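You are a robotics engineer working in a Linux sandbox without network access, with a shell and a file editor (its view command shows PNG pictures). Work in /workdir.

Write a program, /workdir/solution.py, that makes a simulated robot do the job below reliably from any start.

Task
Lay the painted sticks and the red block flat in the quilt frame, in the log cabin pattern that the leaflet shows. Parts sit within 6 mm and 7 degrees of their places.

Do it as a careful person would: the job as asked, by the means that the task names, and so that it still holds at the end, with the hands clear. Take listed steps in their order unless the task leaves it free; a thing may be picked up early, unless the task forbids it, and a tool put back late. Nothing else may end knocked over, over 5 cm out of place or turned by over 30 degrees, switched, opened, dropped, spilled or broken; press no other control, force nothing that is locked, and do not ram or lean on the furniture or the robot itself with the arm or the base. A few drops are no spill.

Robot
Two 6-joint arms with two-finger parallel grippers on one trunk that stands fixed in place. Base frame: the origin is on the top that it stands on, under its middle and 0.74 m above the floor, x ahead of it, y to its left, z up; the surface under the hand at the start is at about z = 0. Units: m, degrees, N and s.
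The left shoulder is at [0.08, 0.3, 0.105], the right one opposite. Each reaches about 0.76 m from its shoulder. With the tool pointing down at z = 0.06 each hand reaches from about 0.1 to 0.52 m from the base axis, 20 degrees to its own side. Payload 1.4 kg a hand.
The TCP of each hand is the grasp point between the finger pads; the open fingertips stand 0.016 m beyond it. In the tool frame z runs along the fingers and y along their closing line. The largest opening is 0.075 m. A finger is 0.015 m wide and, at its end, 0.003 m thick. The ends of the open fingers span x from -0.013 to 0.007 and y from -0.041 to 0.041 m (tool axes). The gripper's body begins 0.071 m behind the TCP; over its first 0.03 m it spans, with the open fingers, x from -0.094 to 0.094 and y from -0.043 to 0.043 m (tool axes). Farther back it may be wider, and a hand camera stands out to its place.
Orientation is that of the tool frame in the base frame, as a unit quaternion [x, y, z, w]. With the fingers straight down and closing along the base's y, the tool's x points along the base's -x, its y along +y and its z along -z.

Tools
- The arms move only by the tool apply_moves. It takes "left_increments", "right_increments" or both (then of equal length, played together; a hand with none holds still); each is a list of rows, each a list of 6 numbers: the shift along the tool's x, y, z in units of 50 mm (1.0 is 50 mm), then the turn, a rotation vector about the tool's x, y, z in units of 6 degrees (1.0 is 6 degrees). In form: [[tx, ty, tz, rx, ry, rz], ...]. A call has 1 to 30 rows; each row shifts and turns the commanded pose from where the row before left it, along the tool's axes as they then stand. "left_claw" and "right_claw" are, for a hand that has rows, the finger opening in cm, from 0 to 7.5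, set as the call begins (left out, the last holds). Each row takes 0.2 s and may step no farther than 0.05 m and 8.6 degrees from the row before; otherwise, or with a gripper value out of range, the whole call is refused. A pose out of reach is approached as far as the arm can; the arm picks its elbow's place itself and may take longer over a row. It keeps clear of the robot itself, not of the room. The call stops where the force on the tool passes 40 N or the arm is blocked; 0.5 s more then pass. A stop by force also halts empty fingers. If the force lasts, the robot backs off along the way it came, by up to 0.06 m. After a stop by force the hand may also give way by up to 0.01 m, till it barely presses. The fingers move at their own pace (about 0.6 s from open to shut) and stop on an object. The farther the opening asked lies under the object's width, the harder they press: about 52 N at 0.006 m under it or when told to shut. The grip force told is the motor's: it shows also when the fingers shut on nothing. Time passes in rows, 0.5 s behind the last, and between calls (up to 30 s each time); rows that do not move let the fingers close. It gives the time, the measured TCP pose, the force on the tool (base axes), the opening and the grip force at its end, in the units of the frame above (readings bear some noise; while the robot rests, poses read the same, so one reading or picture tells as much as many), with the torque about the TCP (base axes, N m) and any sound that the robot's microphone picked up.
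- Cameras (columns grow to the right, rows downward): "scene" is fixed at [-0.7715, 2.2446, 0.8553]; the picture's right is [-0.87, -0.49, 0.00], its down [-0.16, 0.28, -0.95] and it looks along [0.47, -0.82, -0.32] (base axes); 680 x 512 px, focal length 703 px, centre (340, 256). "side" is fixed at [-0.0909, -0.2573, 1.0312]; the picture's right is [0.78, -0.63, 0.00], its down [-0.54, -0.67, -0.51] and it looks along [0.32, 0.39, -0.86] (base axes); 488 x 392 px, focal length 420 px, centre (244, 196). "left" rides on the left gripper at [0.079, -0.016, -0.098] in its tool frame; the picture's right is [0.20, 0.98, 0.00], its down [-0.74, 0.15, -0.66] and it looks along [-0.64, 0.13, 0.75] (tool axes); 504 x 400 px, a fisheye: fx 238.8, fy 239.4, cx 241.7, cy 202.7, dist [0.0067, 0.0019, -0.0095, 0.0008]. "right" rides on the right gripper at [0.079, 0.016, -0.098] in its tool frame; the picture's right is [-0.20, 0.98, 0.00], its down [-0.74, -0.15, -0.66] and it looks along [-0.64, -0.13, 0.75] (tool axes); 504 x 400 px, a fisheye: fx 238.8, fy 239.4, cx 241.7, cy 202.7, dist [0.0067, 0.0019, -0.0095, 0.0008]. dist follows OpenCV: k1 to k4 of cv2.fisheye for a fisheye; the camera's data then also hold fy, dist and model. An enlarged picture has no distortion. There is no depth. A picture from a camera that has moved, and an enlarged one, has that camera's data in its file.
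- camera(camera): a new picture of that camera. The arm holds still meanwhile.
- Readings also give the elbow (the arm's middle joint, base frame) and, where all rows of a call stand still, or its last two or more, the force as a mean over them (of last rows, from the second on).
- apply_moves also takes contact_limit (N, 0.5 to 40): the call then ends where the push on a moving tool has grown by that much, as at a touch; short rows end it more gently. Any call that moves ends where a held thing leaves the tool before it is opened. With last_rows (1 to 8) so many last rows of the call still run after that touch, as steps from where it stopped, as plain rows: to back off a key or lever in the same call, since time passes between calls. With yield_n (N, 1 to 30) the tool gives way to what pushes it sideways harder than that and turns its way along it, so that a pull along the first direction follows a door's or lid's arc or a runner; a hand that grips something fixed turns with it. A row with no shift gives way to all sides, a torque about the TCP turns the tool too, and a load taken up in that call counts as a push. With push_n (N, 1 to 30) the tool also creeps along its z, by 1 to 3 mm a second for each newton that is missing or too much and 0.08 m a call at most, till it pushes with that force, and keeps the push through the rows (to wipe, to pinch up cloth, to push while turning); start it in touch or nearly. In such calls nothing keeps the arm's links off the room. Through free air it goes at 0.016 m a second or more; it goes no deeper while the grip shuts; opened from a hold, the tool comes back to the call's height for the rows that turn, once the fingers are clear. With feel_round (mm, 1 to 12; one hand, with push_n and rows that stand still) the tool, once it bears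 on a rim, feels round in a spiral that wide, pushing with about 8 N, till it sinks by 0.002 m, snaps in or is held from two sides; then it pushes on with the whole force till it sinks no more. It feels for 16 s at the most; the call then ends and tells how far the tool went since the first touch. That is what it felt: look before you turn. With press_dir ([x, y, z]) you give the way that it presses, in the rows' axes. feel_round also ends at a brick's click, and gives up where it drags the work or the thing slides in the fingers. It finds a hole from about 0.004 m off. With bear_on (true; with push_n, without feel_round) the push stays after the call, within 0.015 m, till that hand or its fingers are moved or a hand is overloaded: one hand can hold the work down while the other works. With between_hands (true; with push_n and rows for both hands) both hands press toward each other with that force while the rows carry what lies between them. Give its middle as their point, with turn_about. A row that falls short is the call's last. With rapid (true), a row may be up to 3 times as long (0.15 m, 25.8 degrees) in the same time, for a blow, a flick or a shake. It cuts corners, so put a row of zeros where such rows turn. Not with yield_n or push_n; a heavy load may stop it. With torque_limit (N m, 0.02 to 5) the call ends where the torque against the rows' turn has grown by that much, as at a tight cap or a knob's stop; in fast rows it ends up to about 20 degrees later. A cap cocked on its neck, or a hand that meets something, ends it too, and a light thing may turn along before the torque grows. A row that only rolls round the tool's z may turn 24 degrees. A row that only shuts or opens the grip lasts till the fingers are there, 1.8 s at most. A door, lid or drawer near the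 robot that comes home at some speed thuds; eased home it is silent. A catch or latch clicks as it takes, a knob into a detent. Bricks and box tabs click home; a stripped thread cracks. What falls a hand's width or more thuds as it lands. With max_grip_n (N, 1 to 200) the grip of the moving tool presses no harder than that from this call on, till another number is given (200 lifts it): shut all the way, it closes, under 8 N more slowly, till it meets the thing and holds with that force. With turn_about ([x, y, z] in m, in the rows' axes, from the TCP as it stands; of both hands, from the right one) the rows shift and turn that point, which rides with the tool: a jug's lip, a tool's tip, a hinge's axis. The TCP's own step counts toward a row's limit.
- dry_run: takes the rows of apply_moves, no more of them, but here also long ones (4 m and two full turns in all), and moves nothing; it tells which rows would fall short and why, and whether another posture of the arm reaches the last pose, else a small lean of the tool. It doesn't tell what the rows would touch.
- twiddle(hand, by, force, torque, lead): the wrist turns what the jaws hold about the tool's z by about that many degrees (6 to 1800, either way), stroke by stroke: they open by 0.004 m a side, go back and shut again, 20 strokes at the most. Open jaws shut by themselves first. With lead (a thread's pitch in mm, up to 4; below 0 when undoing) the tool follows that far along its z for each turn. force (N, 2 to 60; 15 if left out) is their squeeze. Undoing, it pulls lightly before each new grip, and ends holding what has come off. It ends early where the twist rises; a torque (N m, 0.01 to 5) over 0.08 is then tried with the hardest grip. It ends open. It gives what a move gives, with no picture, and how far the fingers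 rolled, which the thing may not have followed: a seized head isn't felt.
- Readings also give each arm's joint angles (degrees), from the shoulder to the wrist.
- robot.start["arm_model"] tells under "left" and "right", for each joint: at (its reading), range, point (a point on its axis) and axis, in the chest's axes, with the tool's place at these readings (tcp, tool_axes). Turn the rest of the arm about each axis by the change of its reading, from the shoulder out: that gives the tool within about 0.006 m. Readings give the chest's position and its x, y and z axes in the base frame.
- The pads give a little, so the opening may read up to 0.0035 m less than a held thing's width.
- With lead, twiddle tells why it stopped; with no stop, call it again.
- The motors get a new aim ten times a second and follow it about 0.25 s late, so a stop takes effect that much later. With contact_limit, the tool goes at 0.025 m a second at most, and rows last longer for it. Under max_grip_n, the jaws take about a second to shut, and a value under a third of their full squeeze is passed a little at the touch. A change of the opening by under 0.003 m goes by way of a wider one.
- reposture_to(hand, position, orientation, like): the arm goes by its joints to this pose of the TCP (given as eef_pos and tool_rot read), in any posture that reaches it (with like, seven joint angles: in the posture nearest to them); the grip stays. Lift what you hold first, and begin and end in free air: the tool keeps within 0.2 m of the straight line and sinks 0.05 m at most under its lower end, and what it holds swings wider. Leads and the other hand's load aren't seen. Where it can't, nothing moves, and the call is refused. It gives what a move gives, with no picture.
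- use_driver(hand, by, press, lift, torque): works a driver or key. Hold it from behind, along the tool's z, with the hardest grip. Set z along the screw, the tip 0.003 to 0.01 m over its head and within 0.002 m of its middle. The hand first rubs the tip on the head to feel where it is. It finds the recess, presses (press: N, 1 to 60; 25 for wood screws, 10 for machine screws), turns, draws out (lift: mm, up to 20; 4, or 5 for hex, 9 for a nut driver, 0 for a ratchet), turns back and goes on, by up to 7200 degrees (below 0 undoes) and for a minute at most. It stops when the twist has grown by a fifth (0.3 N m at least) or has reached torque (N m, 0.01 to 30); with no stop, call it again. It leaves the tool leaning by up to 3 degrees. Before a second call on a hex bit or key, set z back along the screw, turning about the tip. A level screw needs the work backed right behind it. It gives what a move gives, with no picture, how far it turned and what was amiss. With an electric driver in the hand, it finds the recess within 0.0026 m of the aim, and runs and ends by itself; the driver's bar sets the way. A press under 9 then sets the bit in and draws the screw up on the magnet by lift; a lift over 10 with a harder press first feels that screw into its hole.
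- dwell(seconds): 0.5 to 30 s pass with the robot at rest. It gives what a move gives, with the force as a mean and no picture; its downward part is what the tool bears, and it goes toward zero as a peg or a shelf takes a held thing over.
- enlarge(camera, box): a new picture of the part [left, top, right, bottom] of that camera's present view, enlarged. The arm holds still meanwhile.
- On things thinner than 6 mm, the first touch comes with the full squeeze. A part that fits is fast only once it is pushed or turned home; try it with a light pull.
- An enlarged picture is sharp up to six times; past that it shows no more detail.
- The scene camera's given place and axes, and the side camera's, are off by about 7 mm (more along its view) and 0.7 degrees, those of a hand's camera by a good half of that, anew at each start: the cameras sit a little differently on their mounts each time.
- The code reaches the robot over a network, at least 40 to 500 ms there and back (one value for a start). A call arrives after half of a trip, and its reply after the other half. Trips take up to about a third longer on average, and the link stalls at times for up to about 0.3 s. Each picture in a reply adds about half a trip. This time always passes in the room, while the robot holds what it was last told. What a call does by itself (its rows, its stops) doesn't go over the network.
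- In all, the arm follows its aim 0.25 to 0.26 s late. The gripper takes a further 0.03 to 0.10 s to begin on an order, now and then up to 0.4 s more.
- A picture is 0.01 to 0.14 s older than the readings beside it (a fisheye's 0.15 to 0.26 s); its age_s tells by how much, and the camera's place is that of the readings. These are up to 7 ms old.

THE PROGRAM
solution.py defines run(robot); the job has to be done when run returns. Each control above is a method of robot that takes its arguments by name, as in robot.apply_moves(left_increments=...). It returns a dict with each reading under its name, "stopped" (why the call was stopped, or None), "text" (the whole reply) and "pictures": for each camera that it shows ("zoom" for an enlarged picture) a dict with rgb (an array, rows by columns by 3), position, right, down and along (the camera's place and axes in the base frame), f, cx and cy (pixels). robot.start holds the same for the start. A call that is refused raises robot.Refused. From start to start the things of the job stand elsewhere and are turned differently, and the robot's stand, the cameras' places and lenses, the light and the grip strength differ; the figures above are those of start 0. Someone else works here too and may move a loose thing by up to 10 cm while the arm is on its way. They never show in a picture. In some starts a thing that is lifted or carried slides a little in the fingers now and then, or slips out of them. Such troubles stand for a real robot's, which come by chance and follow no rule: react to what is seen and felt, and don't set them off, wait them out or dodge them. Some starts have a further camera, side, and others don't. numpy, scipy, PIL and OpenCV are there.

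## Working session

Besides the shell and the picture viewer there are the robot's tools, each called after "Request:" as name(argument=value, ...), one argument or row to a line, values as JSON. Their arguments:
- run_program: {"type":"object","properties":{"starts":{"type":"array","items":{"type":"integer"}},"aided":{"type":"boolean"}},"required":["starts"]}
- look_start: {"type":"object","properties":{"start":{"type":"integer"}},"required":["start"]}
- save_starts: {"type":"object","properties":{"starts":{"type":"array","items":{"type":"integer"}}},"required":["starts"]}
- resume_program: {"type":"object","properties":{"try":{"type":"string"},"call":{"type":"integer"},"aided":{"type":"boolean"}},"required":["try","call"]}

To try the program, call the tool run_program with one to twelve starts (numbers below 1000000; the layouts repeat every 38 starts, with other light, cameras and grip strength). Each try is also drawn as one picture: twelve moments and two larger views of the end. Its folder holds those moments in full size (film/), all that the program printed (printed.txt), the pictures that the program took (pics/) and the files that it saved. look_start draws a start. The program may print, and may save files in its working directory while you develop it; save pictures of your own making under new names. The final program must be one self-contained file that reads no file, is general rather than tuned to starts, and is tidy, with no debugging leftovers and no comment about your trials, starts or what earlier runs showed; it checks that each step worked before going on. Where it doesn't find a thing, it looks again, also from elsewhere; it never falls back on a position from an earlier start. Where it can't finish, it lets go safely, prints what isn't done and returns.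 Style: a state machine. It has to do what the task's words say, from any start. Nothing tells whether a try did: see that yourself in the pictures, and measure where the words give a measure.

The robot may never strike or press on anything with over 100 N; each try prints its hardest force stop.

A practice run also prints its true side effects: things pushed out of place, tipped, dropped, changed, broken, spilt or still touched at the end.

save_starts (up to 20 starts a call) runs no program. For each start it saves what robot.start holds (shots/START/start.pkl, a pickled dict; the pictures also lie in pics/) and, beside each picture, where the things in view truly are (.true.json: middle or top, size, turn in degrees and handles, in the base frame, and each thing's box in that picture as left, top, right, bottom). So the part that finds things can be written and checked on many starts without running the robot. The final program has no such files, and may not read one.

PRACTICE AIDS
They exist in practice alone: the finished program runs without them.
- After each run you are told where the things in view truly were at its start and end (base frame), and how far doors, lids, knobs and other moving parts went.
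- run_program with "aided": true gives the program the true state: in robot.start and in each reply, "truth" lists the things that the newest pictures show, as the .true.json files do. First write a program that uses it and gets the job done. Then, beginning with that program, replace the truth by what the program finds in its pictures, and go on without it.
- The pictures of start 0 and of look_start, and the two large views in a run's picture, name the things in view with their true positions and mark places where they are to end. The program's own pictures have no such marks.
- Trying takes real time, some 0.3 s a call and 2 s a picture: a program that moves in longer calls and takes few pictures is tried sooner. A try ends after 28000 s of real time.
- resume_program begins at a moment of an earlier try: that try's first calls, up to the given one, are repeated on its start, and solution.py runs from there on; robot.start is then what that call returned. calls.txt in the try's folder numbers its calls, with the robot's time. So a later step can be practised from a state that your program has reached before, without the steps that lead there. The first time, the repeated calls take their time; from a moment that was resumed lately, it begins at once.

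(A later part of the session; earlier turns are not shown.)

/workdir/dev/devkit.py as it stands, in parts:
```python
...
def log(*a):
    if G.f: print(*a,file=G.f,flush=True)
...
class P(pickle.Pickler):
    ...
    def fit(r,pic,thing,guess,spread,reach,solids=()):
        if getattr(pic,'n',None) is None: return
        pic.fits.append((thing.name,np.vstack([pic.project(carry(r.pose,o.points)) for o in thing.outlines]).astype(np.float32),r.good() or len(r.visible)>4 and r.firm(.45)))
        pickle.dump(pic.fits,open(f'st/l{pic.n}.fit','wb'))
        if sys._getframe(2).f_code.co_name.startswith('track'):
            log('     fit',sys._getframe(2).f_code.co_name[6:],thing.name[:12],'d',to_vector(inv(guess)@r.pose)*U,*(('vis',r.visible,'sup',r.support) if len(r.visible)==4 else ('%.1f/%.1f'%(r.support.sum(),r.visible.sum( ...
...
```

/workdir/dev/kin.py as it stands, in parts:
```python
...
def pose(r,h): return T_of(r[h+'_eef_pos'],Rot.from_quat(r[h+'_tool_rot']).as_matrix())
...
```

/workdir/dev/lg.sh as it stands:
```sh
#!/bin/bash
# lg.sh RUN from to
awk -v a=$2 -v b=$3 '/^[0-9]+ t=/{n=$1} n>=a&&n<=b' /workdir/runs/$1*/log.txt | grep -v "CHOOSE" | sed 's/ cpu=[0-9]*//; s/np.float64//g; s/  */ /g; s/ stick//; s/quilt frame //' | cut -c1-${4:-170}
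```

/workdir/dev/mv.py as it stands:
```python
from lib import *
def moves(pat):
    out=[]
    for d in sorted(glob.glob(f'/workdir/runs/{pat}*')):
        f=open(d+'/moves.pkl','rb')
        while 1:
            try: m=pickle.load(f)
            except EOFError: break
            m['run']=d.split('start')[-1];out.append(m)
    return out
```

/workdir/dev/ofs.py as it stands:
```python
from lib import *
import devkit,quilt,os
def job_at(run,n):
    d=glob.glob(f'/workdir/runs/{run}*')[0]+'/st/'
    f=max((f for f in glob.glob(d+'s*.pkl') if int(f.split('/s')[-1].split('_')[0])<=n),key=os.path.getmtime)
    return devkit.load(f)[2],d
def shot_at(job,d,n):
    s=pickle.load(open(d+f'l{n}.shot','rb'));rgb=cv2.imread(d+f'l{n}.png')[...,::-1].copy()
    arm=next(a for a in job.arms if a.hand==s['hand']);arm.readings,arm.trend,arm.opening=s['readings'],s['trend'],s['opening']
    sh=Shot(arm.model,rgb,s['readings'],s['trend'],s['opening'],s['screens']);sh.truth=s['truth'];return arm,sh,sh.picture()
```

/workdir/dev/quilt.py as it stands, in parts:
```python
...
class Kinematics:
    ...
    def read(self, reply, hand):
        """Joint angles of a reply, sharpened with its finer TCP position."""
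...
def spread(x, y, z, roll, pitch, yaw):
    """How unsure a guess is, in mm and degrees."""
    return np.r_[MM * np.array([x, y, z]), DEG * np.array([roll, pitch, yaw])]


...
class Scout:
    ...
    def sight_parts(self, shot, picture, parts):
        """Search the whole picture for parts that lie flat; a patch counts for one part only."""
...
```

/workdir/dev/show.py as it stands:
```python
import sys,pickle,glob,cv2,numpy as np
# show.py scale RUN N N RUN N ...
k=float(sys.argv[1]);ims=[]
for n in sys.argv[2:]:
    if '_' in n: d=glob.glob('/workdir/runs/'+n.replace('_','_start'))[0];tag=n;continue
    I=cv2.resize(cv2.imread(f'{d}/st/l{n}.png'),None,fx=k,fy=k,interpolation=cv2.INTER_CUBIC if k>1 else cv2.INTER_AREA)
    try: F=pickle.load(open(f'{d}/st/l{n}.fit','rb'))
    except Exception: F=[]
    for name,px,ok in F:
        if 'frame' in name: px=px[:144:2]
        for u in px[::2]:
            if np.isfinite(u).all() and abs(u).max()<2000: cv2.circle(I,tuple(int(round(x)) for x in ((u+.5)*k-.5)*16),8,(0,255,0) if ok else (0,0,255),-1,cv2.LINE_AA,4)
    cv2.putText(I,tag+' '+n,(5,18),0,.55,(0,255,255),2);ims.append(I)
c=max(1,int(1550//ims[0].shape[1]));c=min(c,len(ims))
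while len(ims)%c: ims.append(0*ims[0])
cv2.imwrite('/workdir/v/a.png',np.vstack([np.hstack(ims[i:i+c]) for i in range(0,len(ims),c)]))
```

```bash
cd /workdir/dev; sed -i 's/^def job_at(run,n):/def job_at(run,n):\n    devkit.RGB.clear()/' ofs.py; time python t40.py; df -h /workdir | tail -1; du -sh ../runs
```

```text
43 349 tilt 9 ends [-0.9 -0. ] sd [5.5 2.5] xy [-0.9  6.6] sup [1.  0.  0.  0.3] flat strain 0.2
43 351 tilt 9 ends [ 9.7 -3.6] sd [5.9 2.5] xy [-0.3 12.6] sup [1.  0.9 0.  0.7] flat strain 0.8
43 354 tilt 9 ends [17.3 12. ] sd [1.9 1.2] xy [-1.9  4.4] sup [0.8 0.7 0.7 0.8] flat strain 4.0
43 356 tilt 9 ends [19.3 14.8] sd [3.2 1.5] xy [-6.7  8. ] sup [1.  0.8 1.  0.8] flat strain 3.3
43 361 tilt 8 ends [19.5 12.3] sd [1.6 0.7] xy [-10.3   8.5] sup [1.  0.8 0.2 0.7] flat strain 0.7
43 363 tilt 8 ends [16.6 16.2] sd [2.5 1.1] xy [-11.1   9.6] sup [1.  0.7 1.  0.8] flat strain 2.8
43 365 tilt 8 ends [23.7 11.9] sd [1.6 1.2] xy [-4.2 12.1] sup [1.  0.9 1.  0.8] flat strain 0.9
43 371 tilt 8 ends [15.2  2.6] sd [4.2 2.3] xy [-9.9  5.8] sup [1.  0.8 0.  0.7] flat strain 0.5
88
30 60 0 15 mean 0.2 sd 2.7 max 9.0 diff sd 2.0 pred [4.2 2.2] strain [0.3 1.  1.1]
30 60 1 6 mean 1.6 sd 3.3 max 7.5 diff sd 0.7 pred [3.4 1.3] strain [0.6 0.9 1.2]
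60 100 0 10 mean -1.2 sd 2.5 max 6.1 diff sd 3.0 pred [4.  2.1] strain [0.3 0.5 0.5]
60 100 1 7 mean 0.5 sd 2.1 max 4.1 diff sd 0.9 pred [3.8 1.4] strain [0.5 1.6 1.7]
100 190 0 25 mean 0.3 sd 2.9 max 8.1 diff sd 2.9 pred [2.2 1.1] strain [0.4 1.2 1.5]
100 190 1 25 mean 1.6 sd 2.7 max 14.5 diff sd 2.6 pred [2.7 1.5] strain [0.6 0.9 1.7]
/dev/vda        252G  5.0G   77G   7% /
3.5G	../runs
real	0m21.378s
user	0m17.556s
sys	0m3.488s
```

```bash
cd /workdir; dev/lg.sh 019_start51 92 200 170 | grep "APPROACH\|dry" | head -12;  echo; dev/lg.sh 019_start48 750 790 150 | head -42; python dev/show.py 0.75 019_48 $(dev/lg.sh 019_start48 750 775 | grep look | awk '{print $2}' | head -4 | tr '\n' ' ') 019_9 $(grep -A14 "GRASP short yellow\|GRASP long teal\|GRASP short pink" runs/019_start9/log.txt | grep -A2 "fingers" | grep look | awk '{print $2}' | head -4 | tr '\n' ' ')
```

```text
94 t=195 APPROACH long black at [ 384. -213.6 14. ] yaw -1 right RELAY grasp [-0. 0. 14.] z [0.0, 0.0, -1.0] open 35
 dry left hand would fall short: row 16, 17, 18, 19, 20, 21, 22, 23, 24, 25, 26, 27, 28 (row 16: the arm would meet the other arm; short by 0.011 m and 2.0
 dry left hand would fall short: row 16, 17, 18, 19, 20, 21, 22, 23, 24, 25, 26, 27, 28 (row 16: the arm would meet the other arm; short by 0.022 m and 3.0
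 dry left hand would fall short: row 16, 17, 18, 19, 20, 21, 22, 23, 24, 25, 26, 27, 28 (row 16: the arm would meet the other arm; short by 0.019 m and 3.0
 dry left hand would fall short: row 16, 17, 18, 19, 20, 21, 22, 23, 24, 25, 26, 27, 28 (row 16: the arm would meet the other arm; short by 0.012 m and 2.0
 dry left hand would fall short: row 17, 18, 19, 20, 21, 22, 23, 24, 25, 26, 27, 28 (row 17: the arm would meet the other arm; short by 0.03 m and 4.0 degr
 dry left hand would fall short: row 16, 17, 18, 19, 20, 21, 22, 23, 24, 25, 26, 27, 28 (row 16: the arm would meet the other arm; short by 0.009 m and 1.0
 dry left hand would fall short: row 17, 18, 19, 20, 21, 22, 23, 24, 25, 26, 27, 28 (row 17: the arm would meet the other arm; short by 0.027 m and 4.0 deg
 dry left hand would fall short: row 17, 18, 19, 20, 21, 22, 23, 24, 25, 26, 27, 28 (row 17: the arm would meet the other arm; short by 0.034 m and 5.0 deg
120 t=249 APPROACH long black at [ 99.2 -70.3 9. ] yaw 30 right RELAY grasp [-0. 0. 14.] z [0.0, 0.0, -1.0] open 35
 dry left hand would fall short: row 16, 17, 18, 19, 20, 21, 22, 23, 24, 25, 26, 27, 28 (row 16: the arm would meet the other arm; short by 0.012 m and 2.0
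 dry left hand would fall short: row 16, 17, 18, 19, 20, 21, 22, 23, 24, 25, 26, 27, 28 (row 16: the arm would meet the other arm; short by 0.022 m and 3.0

750 t=1463 PLAN red block 
750 t=1463 APPROACH red block at [128.2 488.6 10.1] yaw 71 left direct grasp [ 0. 8. 18.9] z [-0.0, -0.5, -0.87] open 53
 look 753 left tcp [117.2 504. 128.2]
753 t=1472 GRASP red block 
 go 755 settle miss [-1.1 1.3 -0.3] F [1.1, -3.1, 0.1]
 go 756 settle miss [-0.5 -0.4 -0.1] F [-1.4, 1.9, -0.2]
 go 757 grasp miss [-1.2 -0.1 -0.1] F [0.1, 0.3, 1.7]
 fingers 758 0.0 -> 34.8
 look 760 left tcp [118.6 499.5 51.2]
 fit hold red block d [ 3.1 1.2 -0.5 -0.1 -0. 0. ] vis [0.8 0.2 0.8 0.6] sup [0.1 0. 0.1 0.1] str 0.7
 fit hold red block d [ 3. 0.6 -0.9 -0.1 -4.8 -0.3] vis [0.8 0.3 0.8 0.6] sup [0.1 0.1 0.1 0.1] str 0.8
760 t=1484 BRING red block 
760 t=1484 PUT_DOWN red block 
 look 762 left tcp [114.7 508.7 51.7]
 fit hold red block d [ 0.8 -0. -0. -0. 0. -0. ] vis [0.7 0.4 0.7 0.4] sup [0. 0. 0.1 0. ] str 0.0
 fit hold red block d [ 3.2 -0. -1. -0. -2.4 -0.5] vis [0.8 0.3 0.8 0.6] sup [0.2 0. 0.1 0. ] str 0.5
 go 763 put_down miss [ 0.2 -0.1 0.7] F [-1.1, 0.5, 3.3]
 fingers 764 43.0 -> 42.4
 go 765 let_go miss [-0.5 0.3 0.6] F [0.2, 0.6, -3.2]
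765 t=1493 PLAN red block 
765 t=1493 APPROACH red block at [120.3 509.9 9. ] yaw 45 left direct grasp [-0. -8. 18.9] z [0.0, 0.5, -0.87] open 53
 look 768 left tcp [118.9 507.9 65.6]
 fit part red block d [ 0.3 -2.2 -1.1 0.2 0. 0. ] vis [1. 1. 1. 1.] sup [0.2 0.2 0.2 0.1] str 0.5
 look 770 left tcp [153.1 499.1 123.9]
770 t=1509 PLAN red block 
770 t=1509 APPROACH red block at [123.4 508.7 10.2] yaw 13 left direct grasp [ 0. 6.1 19.1] z [-0.0, -0.38, -0.92] open 53
 look 773 left tcp [122.7 527.2 77.7]
 fit part red block d [ 0.7 -0.8 0.4 0.8 -0.2 -0.6] vis [1. 1. 1. 1.] sup [1. 0.2 1. 1. ] str 0.8
773 t=1517 GRASP red block 
 go 775 settle miss [0.2 1.6 0.7] F [-1.6, -2.9, -0.6]
 go 776 settle miss [-0.3 1.1 0.2] F [0.1, -1.6, 1.1]
 go 777 grasp miss [-1. -0.2 0.3] F [-0.7, 0.6, 0.8]
 fingers 778 0.0 -> 34.6
 look 780 left tcp [123.2 520.8 55.8]
 fit hold red block d [ 0.8 -0. -0.1 -0. -0. -0. ] vis [0.7 0.3 0.7 0.4] sup [0.1 0. 0.1 0. ] str 0.1
 fit hold red block d [ 1.9 0.3 -1.4 0. 3.3 0.9] vis [0.8 0.3 0.8 0.6] sup [0.2 0.1 0.1 0.1] str 0.7
780 t=1528 BRING red block 
780 t=1528 PUT_DOWN red block 
 look 782 left tcp [ 95.7 508.9 53.6]
 fit hold red block d [ 1.6 -0.9 -0.1 0.1 0.1 0.3] vis [0.8 0.4 0.7 0.6] sup [0.1 0.1 0.1 0.1] str 0.2
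 fit hold red block d [ 4.3 0.5 -1.6 -0.2 -9. 0.1] vis [0.8 0.2 0.8 0.6] sup [0.2 0. 0.1 0.1] str 1.5
 go 783 put_down miss [-0.6 -0.7 0.6] F [-1.4, -0.3, 3.2]
```

View /workdir/v/a.png

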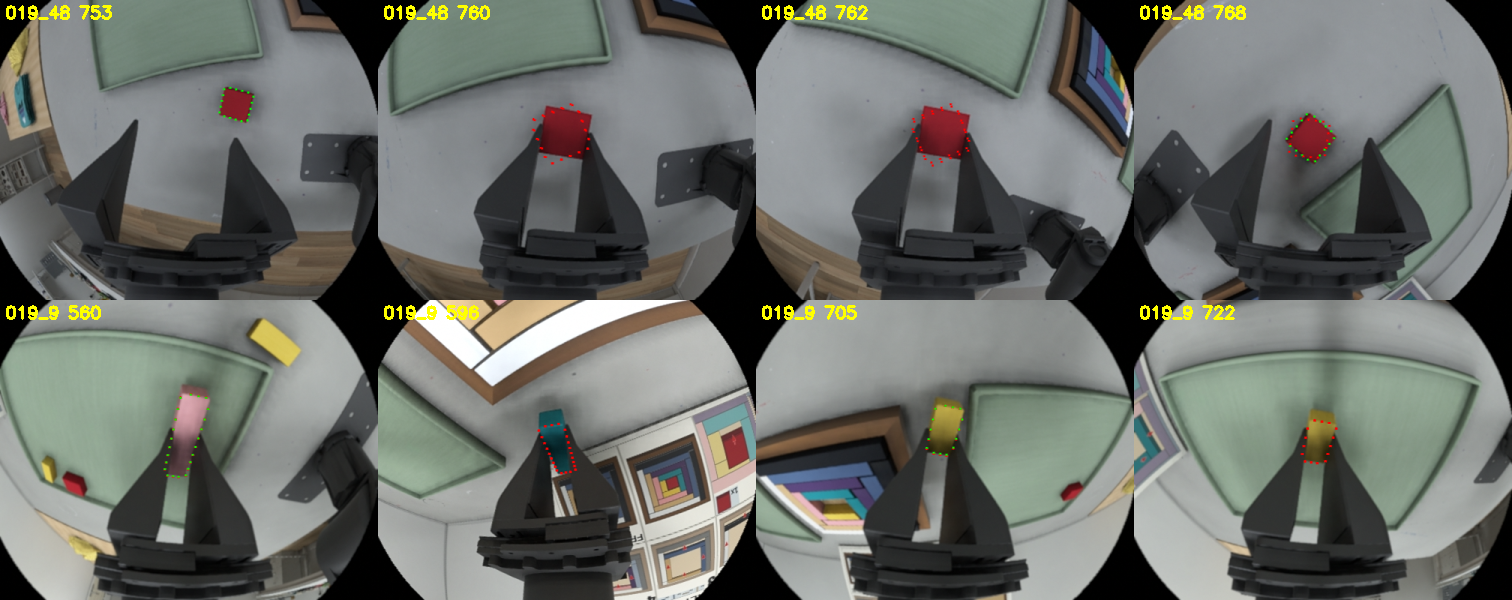

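```bash
cd /workdir; dev/lg.sh 019_start41 747 822 150 | grep -v "fit frame\|DEV\|anchor" | head -60; python dev/show.py 0.75 019_41 $(dev/lg.sh 019_start41 747 822 | grep look | awk '{print $2}' | head -8 | tr '\n' ' ')
```

```text
747 t=1354 PLAN red block 
747 t=1354 APPROACH red block at [592.7 587.1 11. ] yaw 30 left RELAY grasp [-1.7 2. 12.8] z [0.61, -0.12, -0.78] open 44
 look 749 left tcp [589.8 608.6 74.7]
749 t=1361 PLAN red block 
749 t=1361 APPROACH red block at [599.5 587.1 5.8] yaw 29 left RELAY grasp [-9.4 2.7 14.3] z [0.59, -0.17, -0.79] open 53
 look 752 left tcp [568.5 604.4 99.6]
752 t=1366 GRASP red block 
 go 755 settle miss [-0.7 2.6 5.5] F [-9.8, -6.0, -1.3]
 go 757 settle miss [-1.6 0.5 2.6] F [-8.0, -4.6, -1.8]
 go 758 settle miss [-0.8 1.7 2.5] F [-5.7, -3.7, 0.7]
 go 759 grasp miss [-1.4 1.2 2.4] F [0.4, 0.7, 2.2]
 fingers 760 0.0 -> 0.0
 TROUBLE the fingers did not get it
760 t=1378 RECOVER red block 
762 t=1381 PLAN red block 
762 t=1381 APPROACH red block at [591.5 590.1 10.8] yaw 29 left RELAY grasp [-1.7 2. 16.8] z [0.61, -0.12, -0.78] open 53
 look 765 left tcp [564.8 577.3 148.8]
765 t=1386 PLAN red block 
765 t=1386 DRAG red block at [611.3 585.5 9.1] yaw 39
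 look 767 left tcp [584.5 652.8 119.7]
 go 770 drag miss [-0.4 2.2 5.1] F [-9.5, -3.4, 1.9]
 go 771 drag miss [-1.3 -2.8 -3.2] F [8.2, 5.7, 1.3]
 look 774 left tcp [507.3 568.7 109.9]
774 t=1404 PLAN red block 
774 t=1404 APPROACH red block at [606.6 584.7 9.8] yaw 39 left RELAY grasp [-8.8 4.6 16.8] z [0.55, -0.29, -0.78] open 53
 look 776 left tcp [555.6 613.4 120.4]
776 t=1408 GRASP red block 
 go 778 settle miss [0.4 2. 4.9] F [-5.4, -2.5, -0.9]
 go 779 settle miss [-0.6 1.7 3.4] F [1.7, 1.3, -0.1]
 go 780 settle miss [-0.2 0.9 3.4] F [-1.2, -0.2, 1.0]
 go 781 grasp miss [-0.3 2.7 8.9] F [1.9, 1.6, 1.0]
 TROUBLE the fingers came down on something
781 t=1417 RECOVER red block 
 fingers 782 52.0 -> 52.0
784 t=1420 PLAN red block 
784 t=1420 APPROACH red block at [608.3 584.2 8.4] yaw 39 left RELAY grasp [-8.8 4.6 16.8] z [0.55, -0.29, -0.78] open 48
 look 786 left tcp [555.9 576.6 99.8]
786 t=1424 GRASP red block 
 go 789 settle miss [-0.6 2.4 2.9] F [-12.5, -9.0, -2.2]
 go 791 settle miss [-0.4 0.4 3.3] F [-0.4, 0.8, 0.4]
 go 793 settle miss [-1.4 1.9 3.4] F [-2.2, -2.0, -0.1]
 go 795 grasp miss [-0.2 0.7 2.6] F [0.7, -0.6, 2.4]
 fingers 796 0.0 -> 0.0
 TROUBLE the fingers did not get it
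796 t=1440 RECOVER red block 
798 t=1442 PLAN red block 
798 t=1442 APPROACH red block at [609.7 583.3 8.3] yaw 39 left RELAY grasp [-8.8 4.6 16.8] z [0.55, -0.29, -0.78] open 48
 look 801 left tcp [570.1 599. 101.5]
801 t=1446 PLAN red block 
801 t=1446 DRAG red block at [625.4 570.3 8.2] yaw 30
 look 804 left tcp [617.6 575.3 143.4]
 go 807 drag miss [-0.1 2. 5. ] F [-0.3, 0.3, 1.6]
 go 808 drag miss [ 0.3 -0. -0.8] F [5.3, 3.8, -0.7]
 look 812 left tcp [508.1 579.3 129.2]
812 t=1469 PLAN red block 
812 t=1469 DRAG red block at [621.4 571.2 9.4] yaw 30
 look 814 left tcp [578.2 581.4 129.6]
 go 817 drag miss [ 0.3 -1. 4.1] F [-1.7, -2.0, 0.7]
 go 818 drag miss [ 0.5 -2.1 -1.4] F [8.2, 10.1, 0.0]
 look 822 left tcp [527.1 627.3 108.4]
```

View /workdir/v/a.png

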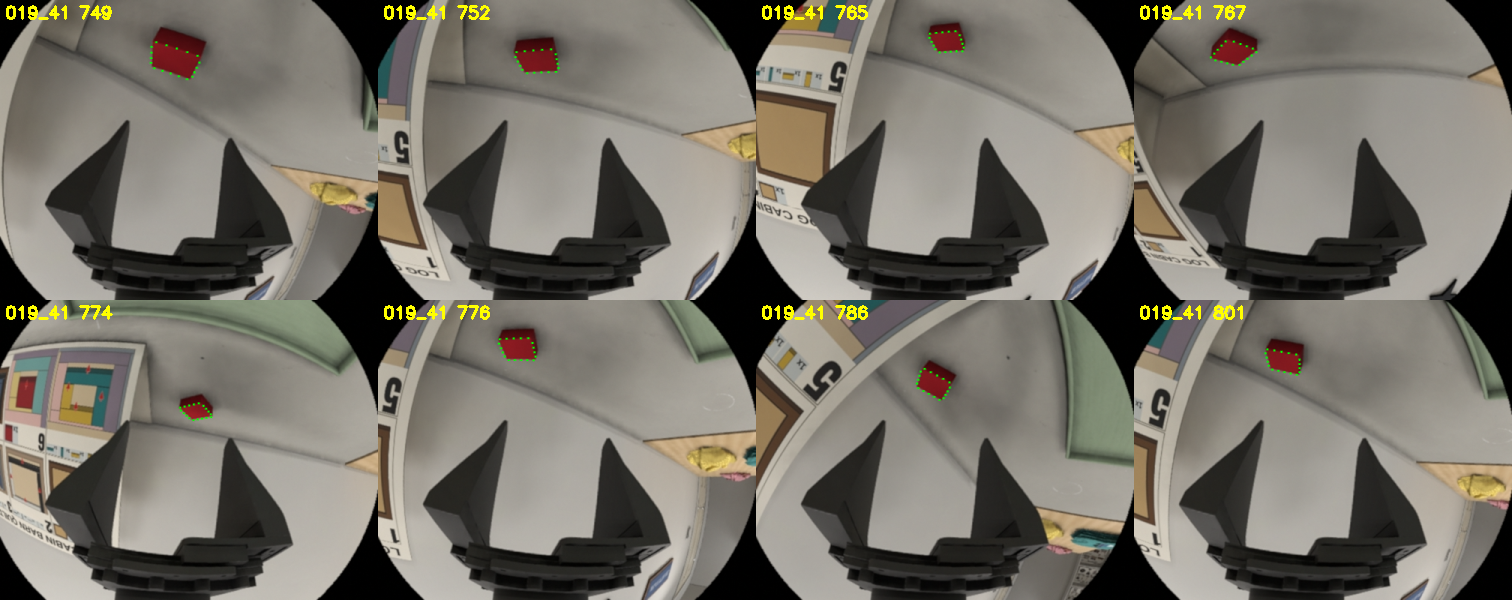

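```bash
cd /workdir/dev; cat > t41.py <<'E'
from ofs import *
import re
np.set_printoptions(precision=1)
R=[]
for run in ['019_start41','019_start9','019_start46','019_start48','019_start43']:
    L=open(f'/workdir/runs/{run}/log.txt').read().split('\n');st=None;ns=[]
    for l in L:
        m=re.match(r'(\d+) t=\d+ cpu=\d+ ([A-Z_]+) (\w+ \w+)',l)
        if m: st=m[2];name=m[3]
        if l.startswith('   look') and st in('DRAG','APPROACH'): ns.append((int(l.split()[1]),st,name))
    for n,st,name in ns:
        job,d=job_at(run,n-1);arm,sh,pic=shot_at(job,d,n);w=job.world;p=job.part
        if p.name not in sh.truth: continue
        t=sh.truth[p.name];c=np.array(t['centre'])
        S=[s for s in job.scout.sight_parts(sh,pic,[p]) if np.linalg.norm(s.pose[:3,3]-c)<.03]
        if not S: continue
        f=pic.fit(p,S[0].pose,spread(8,8,10,2,2,5),4,sh.screens)
        v=c[:2]-arm.kinematics.base;r=np.linalg.norm(v);v/=r;B=np.array([[*v,0],[-v[1],v[0],0],[0,0,1]])
        ray=c-pic.camera[:3,3]
        R.append((r,run[-2:],arm.hand[0],p.name[:10],B@(S[0].pose[:3,3]-c)*1e3,B@(f.pose[:3,3]-c)*1e3,round(np.arcsin(-ray[2]/np.linalg.norm(ray))/DEG),round(sh.readings[2]/DEG)))
R.sort(key=lambda x:x[0])
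for a,b in[(.1,.25),(.25,.35),(.35,.45),(.45,.52)]:
    e=np.array([x[4] for x in R if a<x[0]<b]);print(a,b,len(e),'mean',e.mean(0),'sd',e.std(0))
for x in R:
    if x[0]>.52: print('%.2f'%x[0],*x[1:])
E
python t41.py
```

```text
0.1 0.25 16 mean [-1.7  1.8  0.7] sd [5.2 5.9 0.8]
0.25 0.35 18 mean [-1.1 -0.6  0.5] sd [6.1 5.8 1.1]
0.35 0.45 33 mean [-3.4 -2.9  0. ] sd [5.8 5.7 0.9]
0.45 0.52 8 mean [ 1.4 -2.6  0.3] sd [4.8 8.4 1.1]
0.52 t9 r long teal  [-9.2 -1.1 -0. ] [-8.5 -2.2 -2.1] 58 24
0.52 t9 r long teal  [-9.8 -2.1  0.7] [-9.3 -3.  -0.9] 57 30
0.54 48 l long purpl [-4.8  2.2  0.7] [-4.7  2.3  0.4] 53 29
0.55 41 l short whit [  0.4 -13.5   0. ] [  0.3 -13.5   0.1] 72 42
0.57 48 l short yell [-2.4  8.4 -0.1] [-1.9  9.2 -1.2] 56 36
0.57 48 l short yell [-2.7  9.   0.3] [-2.6  9.2 -0. ] 61 34
0.60 43 l long purpl [ 1.4 10.   1.2] [-0.8  7.8  2.7] 27 33
0.60 43 l long purpl [ 1.8 10.1  1.5] [0.9 9.  2.5] 34 27
0.60 43 l long purpl [ 3.5 10.4  0.9] [-3.2  5.   3.3] 19 41
0.60 43 l long purpl [1.4 8.8 2.1] [-0.2  7.   3.7] 32 29
0.60 43 l long purpl [1.8 8.4 1.6] [0.6 7.  2.8] 31 31
0.60 43 l long purpl [-0.1  8.1  1.8] [-3.3  5.1  4.4] 31 29
0.61 41 l red block [  5.2 -14.3  -3.2] [  6.8 -14.4  -4.3] 36 33
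0.61 41 l red block [-0.4 -7.7  1.8] [  5.4 -10.1  -2.5] 39 32
0.61 41 l red block [ 2.9 -8.7  0.8] [ 5.5 -9.8 -1. ] 34 26
0.61 41 l red block [ 4.1 -9.9 -0.6] [  7.  -10.5  -3.1] 42 24
0.61 41 l red block [  4.9 -11.4  -0.7] [  7.6 -11.2  -2.9] 41 25
0.62 41 l red block [  3.7 -10.5   0.1] [  5.2 -10.8  -1.4] 44 27
0.62 41 l red block [ 5.8 -7.7 -0.6] [  8.1 -10.2  -2.9] 38 18
0.62 41 l red block [  1.6 -10.7  -0.2] [  4.9 -12.4  -3.4] 42 28
0.62 46 l short beig [-6.  -5.   0.4] [-4.5 -5.7 -0.9] 35 24
0.62 41 l red block [  4.9 -11.1  -0.8] [  7.9 -11.9  -2.9] 37 28
0.62 41 l red block [  3.6 -10.3  -1.1] [  6.1 -10.6  -4.4] 54 21
0.62 41 l red block [ 1.8 -8.5  0.4] [ 5.8 -9.7 -2.4] 36 33
0.62 41 l red block [  4.4 -10.2  -0.2] [  6.9 -10.9  -2.2] 41 23
0.63 46 l short yell [-8.8 -8.4 -0.3] [-8.8 -8.4 -0. ] 78 38
0.63 48 l short yell [-2.6  9.6 -0.5] [-2.3  9.8 -1.3] 62 33
0.64 48 l long white [-0.6  8.7  1. ] [-0.9  8.8  1.3] 29 34
```

```bash
cd /workdir/dev; cat > t42.py <<'E'
from mv import *
M=[m for m in moves('019') if m['kind']=='send' and (m['z']>.04 or 'settle' in m['who'])]
def band(m):
    b=np.array([.26,.3,.54,.42,.45,.38]);b[1]+=.055*abs(m['load'][1]);return b
R=[]
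for m in M:
    l0=(m['a0']-m['q0'])/DEG;da=(m['a']-m['a0'])/DEG;dq=(m['q']-m['q0'])/DEG;b=band(m);s=np.sign(da)
    if abs(da).max()>8: continue
    for j in range(6): R.append((j,l0[j]*s[j]/b[j],abs(da[j]),dq[j]*s[j],b[j],l0[j]*s[j]))
j,l,da,dq,b,l0=np.array(R).T
print('same direction, lead at edge');
for a0,a1 in[(0,.05),(.05,.15),(.15,.3),(.3,.6),(.6,1.5),(1.5,8)]:
    m=(l>.7)&(da>a0)&(da<a1);print(a0,a1,m.sum(),'dq-da %.2f sd %.2f'%((dq-da)[m].mean(),(dq-da)[m].std()),' final lead-band %.2f sd %.2f'%((l0+da-dq-b)[m].mean(),(l0+da-dq-b)[m].std()),'corr with old excess %.2f'%np.corrcoef((l0-b)[m],(l0+da-dq-b)[m])[0,1])
print('by would-be lead over band (x = l0+da-b)')
x=l0+da-b
for a0,a1 in[(-1,-.5),(-.5,-.3),(-.3,-.15),(-.15,0),(0,.15),(.15,.3),(.3,.6),(.6,1.2)]:
    m=(l<.3)&(x>a0)&(x<a1)&(da>.1);print(a0,a1,m.sum(),'dq %.2f sd %.2f'%(dq[m].mean(),dq[m].std()),'x %.2f'%x[m].mean())
E
python t42.py
```

```text
same direction, lead at edge
0 0.05 181 dq-da 0.12 sd 0.18  final lead-band -0.07 sd 0.21 corr with old excess 0.51
0.05 0.15 81 dq-da 0.14 sd 0.25  final lead-band -0.06 sd 0.27 corr with old excess 0.42
0.15 0.3 95 dq-da 0.09 sd 0.19  final lead-band -0.03 sd 0.21 corr with old excess 0.51
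0.3 0.6 109 dq-da 0.08 sd 0.30  final lead-band -0.04 sd 0.28 corr with old excess 0.14
0.6 1.5 237 dq-da 0.02 sd 0.30  final lead-band 0.04 sd 0.29 corr with old excess 0.25
1.5 8 467 dq-da -0.04 sd 0.29  final lead-band 0.10 sd 0.29 corr with old excess 0.31
by would-be lead over band (x = l0+da-b)
-1 -0.5 235 dq -0.11 sd 0.19 x -0.72
-0.5 -0.3 160 dq 0.01 sd 0.15 x -0.39
-0.3 -0.15 160 dq 0.05 sd 0.15 x -0.23
-0.15 0 237 dq 0.15 sd 0.14 x -0.07
0 0.15 597 dq 0.25 sd 0.18 x 0.09
0.15 0.3 623 dq 0.32 sd 0.17 x 0.22
0.3 0.6 436 dq 0.49 sd 0.29 x 0.42
0.6 1.2 375 dq 0.93 sd 0.36 x 0.87
```

```bash
cd /workdir; python - <<'E'
import re,glob,numpy as np
for d in sorted(glob.glob('runs/01[689]*')):
    out=[];n=0
    for l in open(d+'/log.txt'):
        if l.startswith('   look'): k=l.split()[1];n+=1
        m=re.match(r'\s+fit hold (.{12}).*d \[(.*?)\] vis \[(.*?)\] sup \[(.*?)\]',l)
        if m:
            v,vis,sup=(np.array(x.split(),float) for x in m.groups()[1:])
            if (abs(v[0])>3.5 or abs(v[4])>3) and sup.sum()>.8*vis.sum(): out.append(f'{k}:{m[1][:9]} {v[0]:.0f}mm {v[4]:.0f}deg')
    print(d[5:],out)
E
grep -l "left the tool" runs/*/log.txt
```

```text
016_start13 []
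016_start5 ['103:long blac -4mm 0deg', '209:short bla -6mm 0deg', '308:long blue 5mm -3deg', '310:long blue 1mm -8deg', '315:long blue 9mm -17deg', '386:short blu 1mm 3deg']
016_start7 []
016_start9 []
018_start0 ['516:short pur 1mm -3deg']
018_start12 ['606:long pink -0mm -4deg', '639:short pin -2mm 5deg']
018_start7 ['189:short bla -4mm -1deg', '473:long purp 0mm 4deg']
018_start9 ['439:long purp 4mm -4deg', '454:long purp -2mm 4deg', '578:short pin 3mm -13deg']
019_start39 []
019_start40 []
019_start41 ['176:short bla 6mm -0deg', '518:long pink 0mm 8deg']
019_start43 []
019_start46 ['392:short bei -5mm 0deg', '463:short pur 3mm -6deg']
019_start48 ['146:short bla -1mm -4deg', '568:short pin 1mm -3deg', '715:short yel 4mm 0deg', '715:short yel -4mm -20deg']
019_start51 []
019_start9 ['421:long purp -2mm 5deg', '436:long purp 4mm -4deg']
runs/019_start40/log.txt
```

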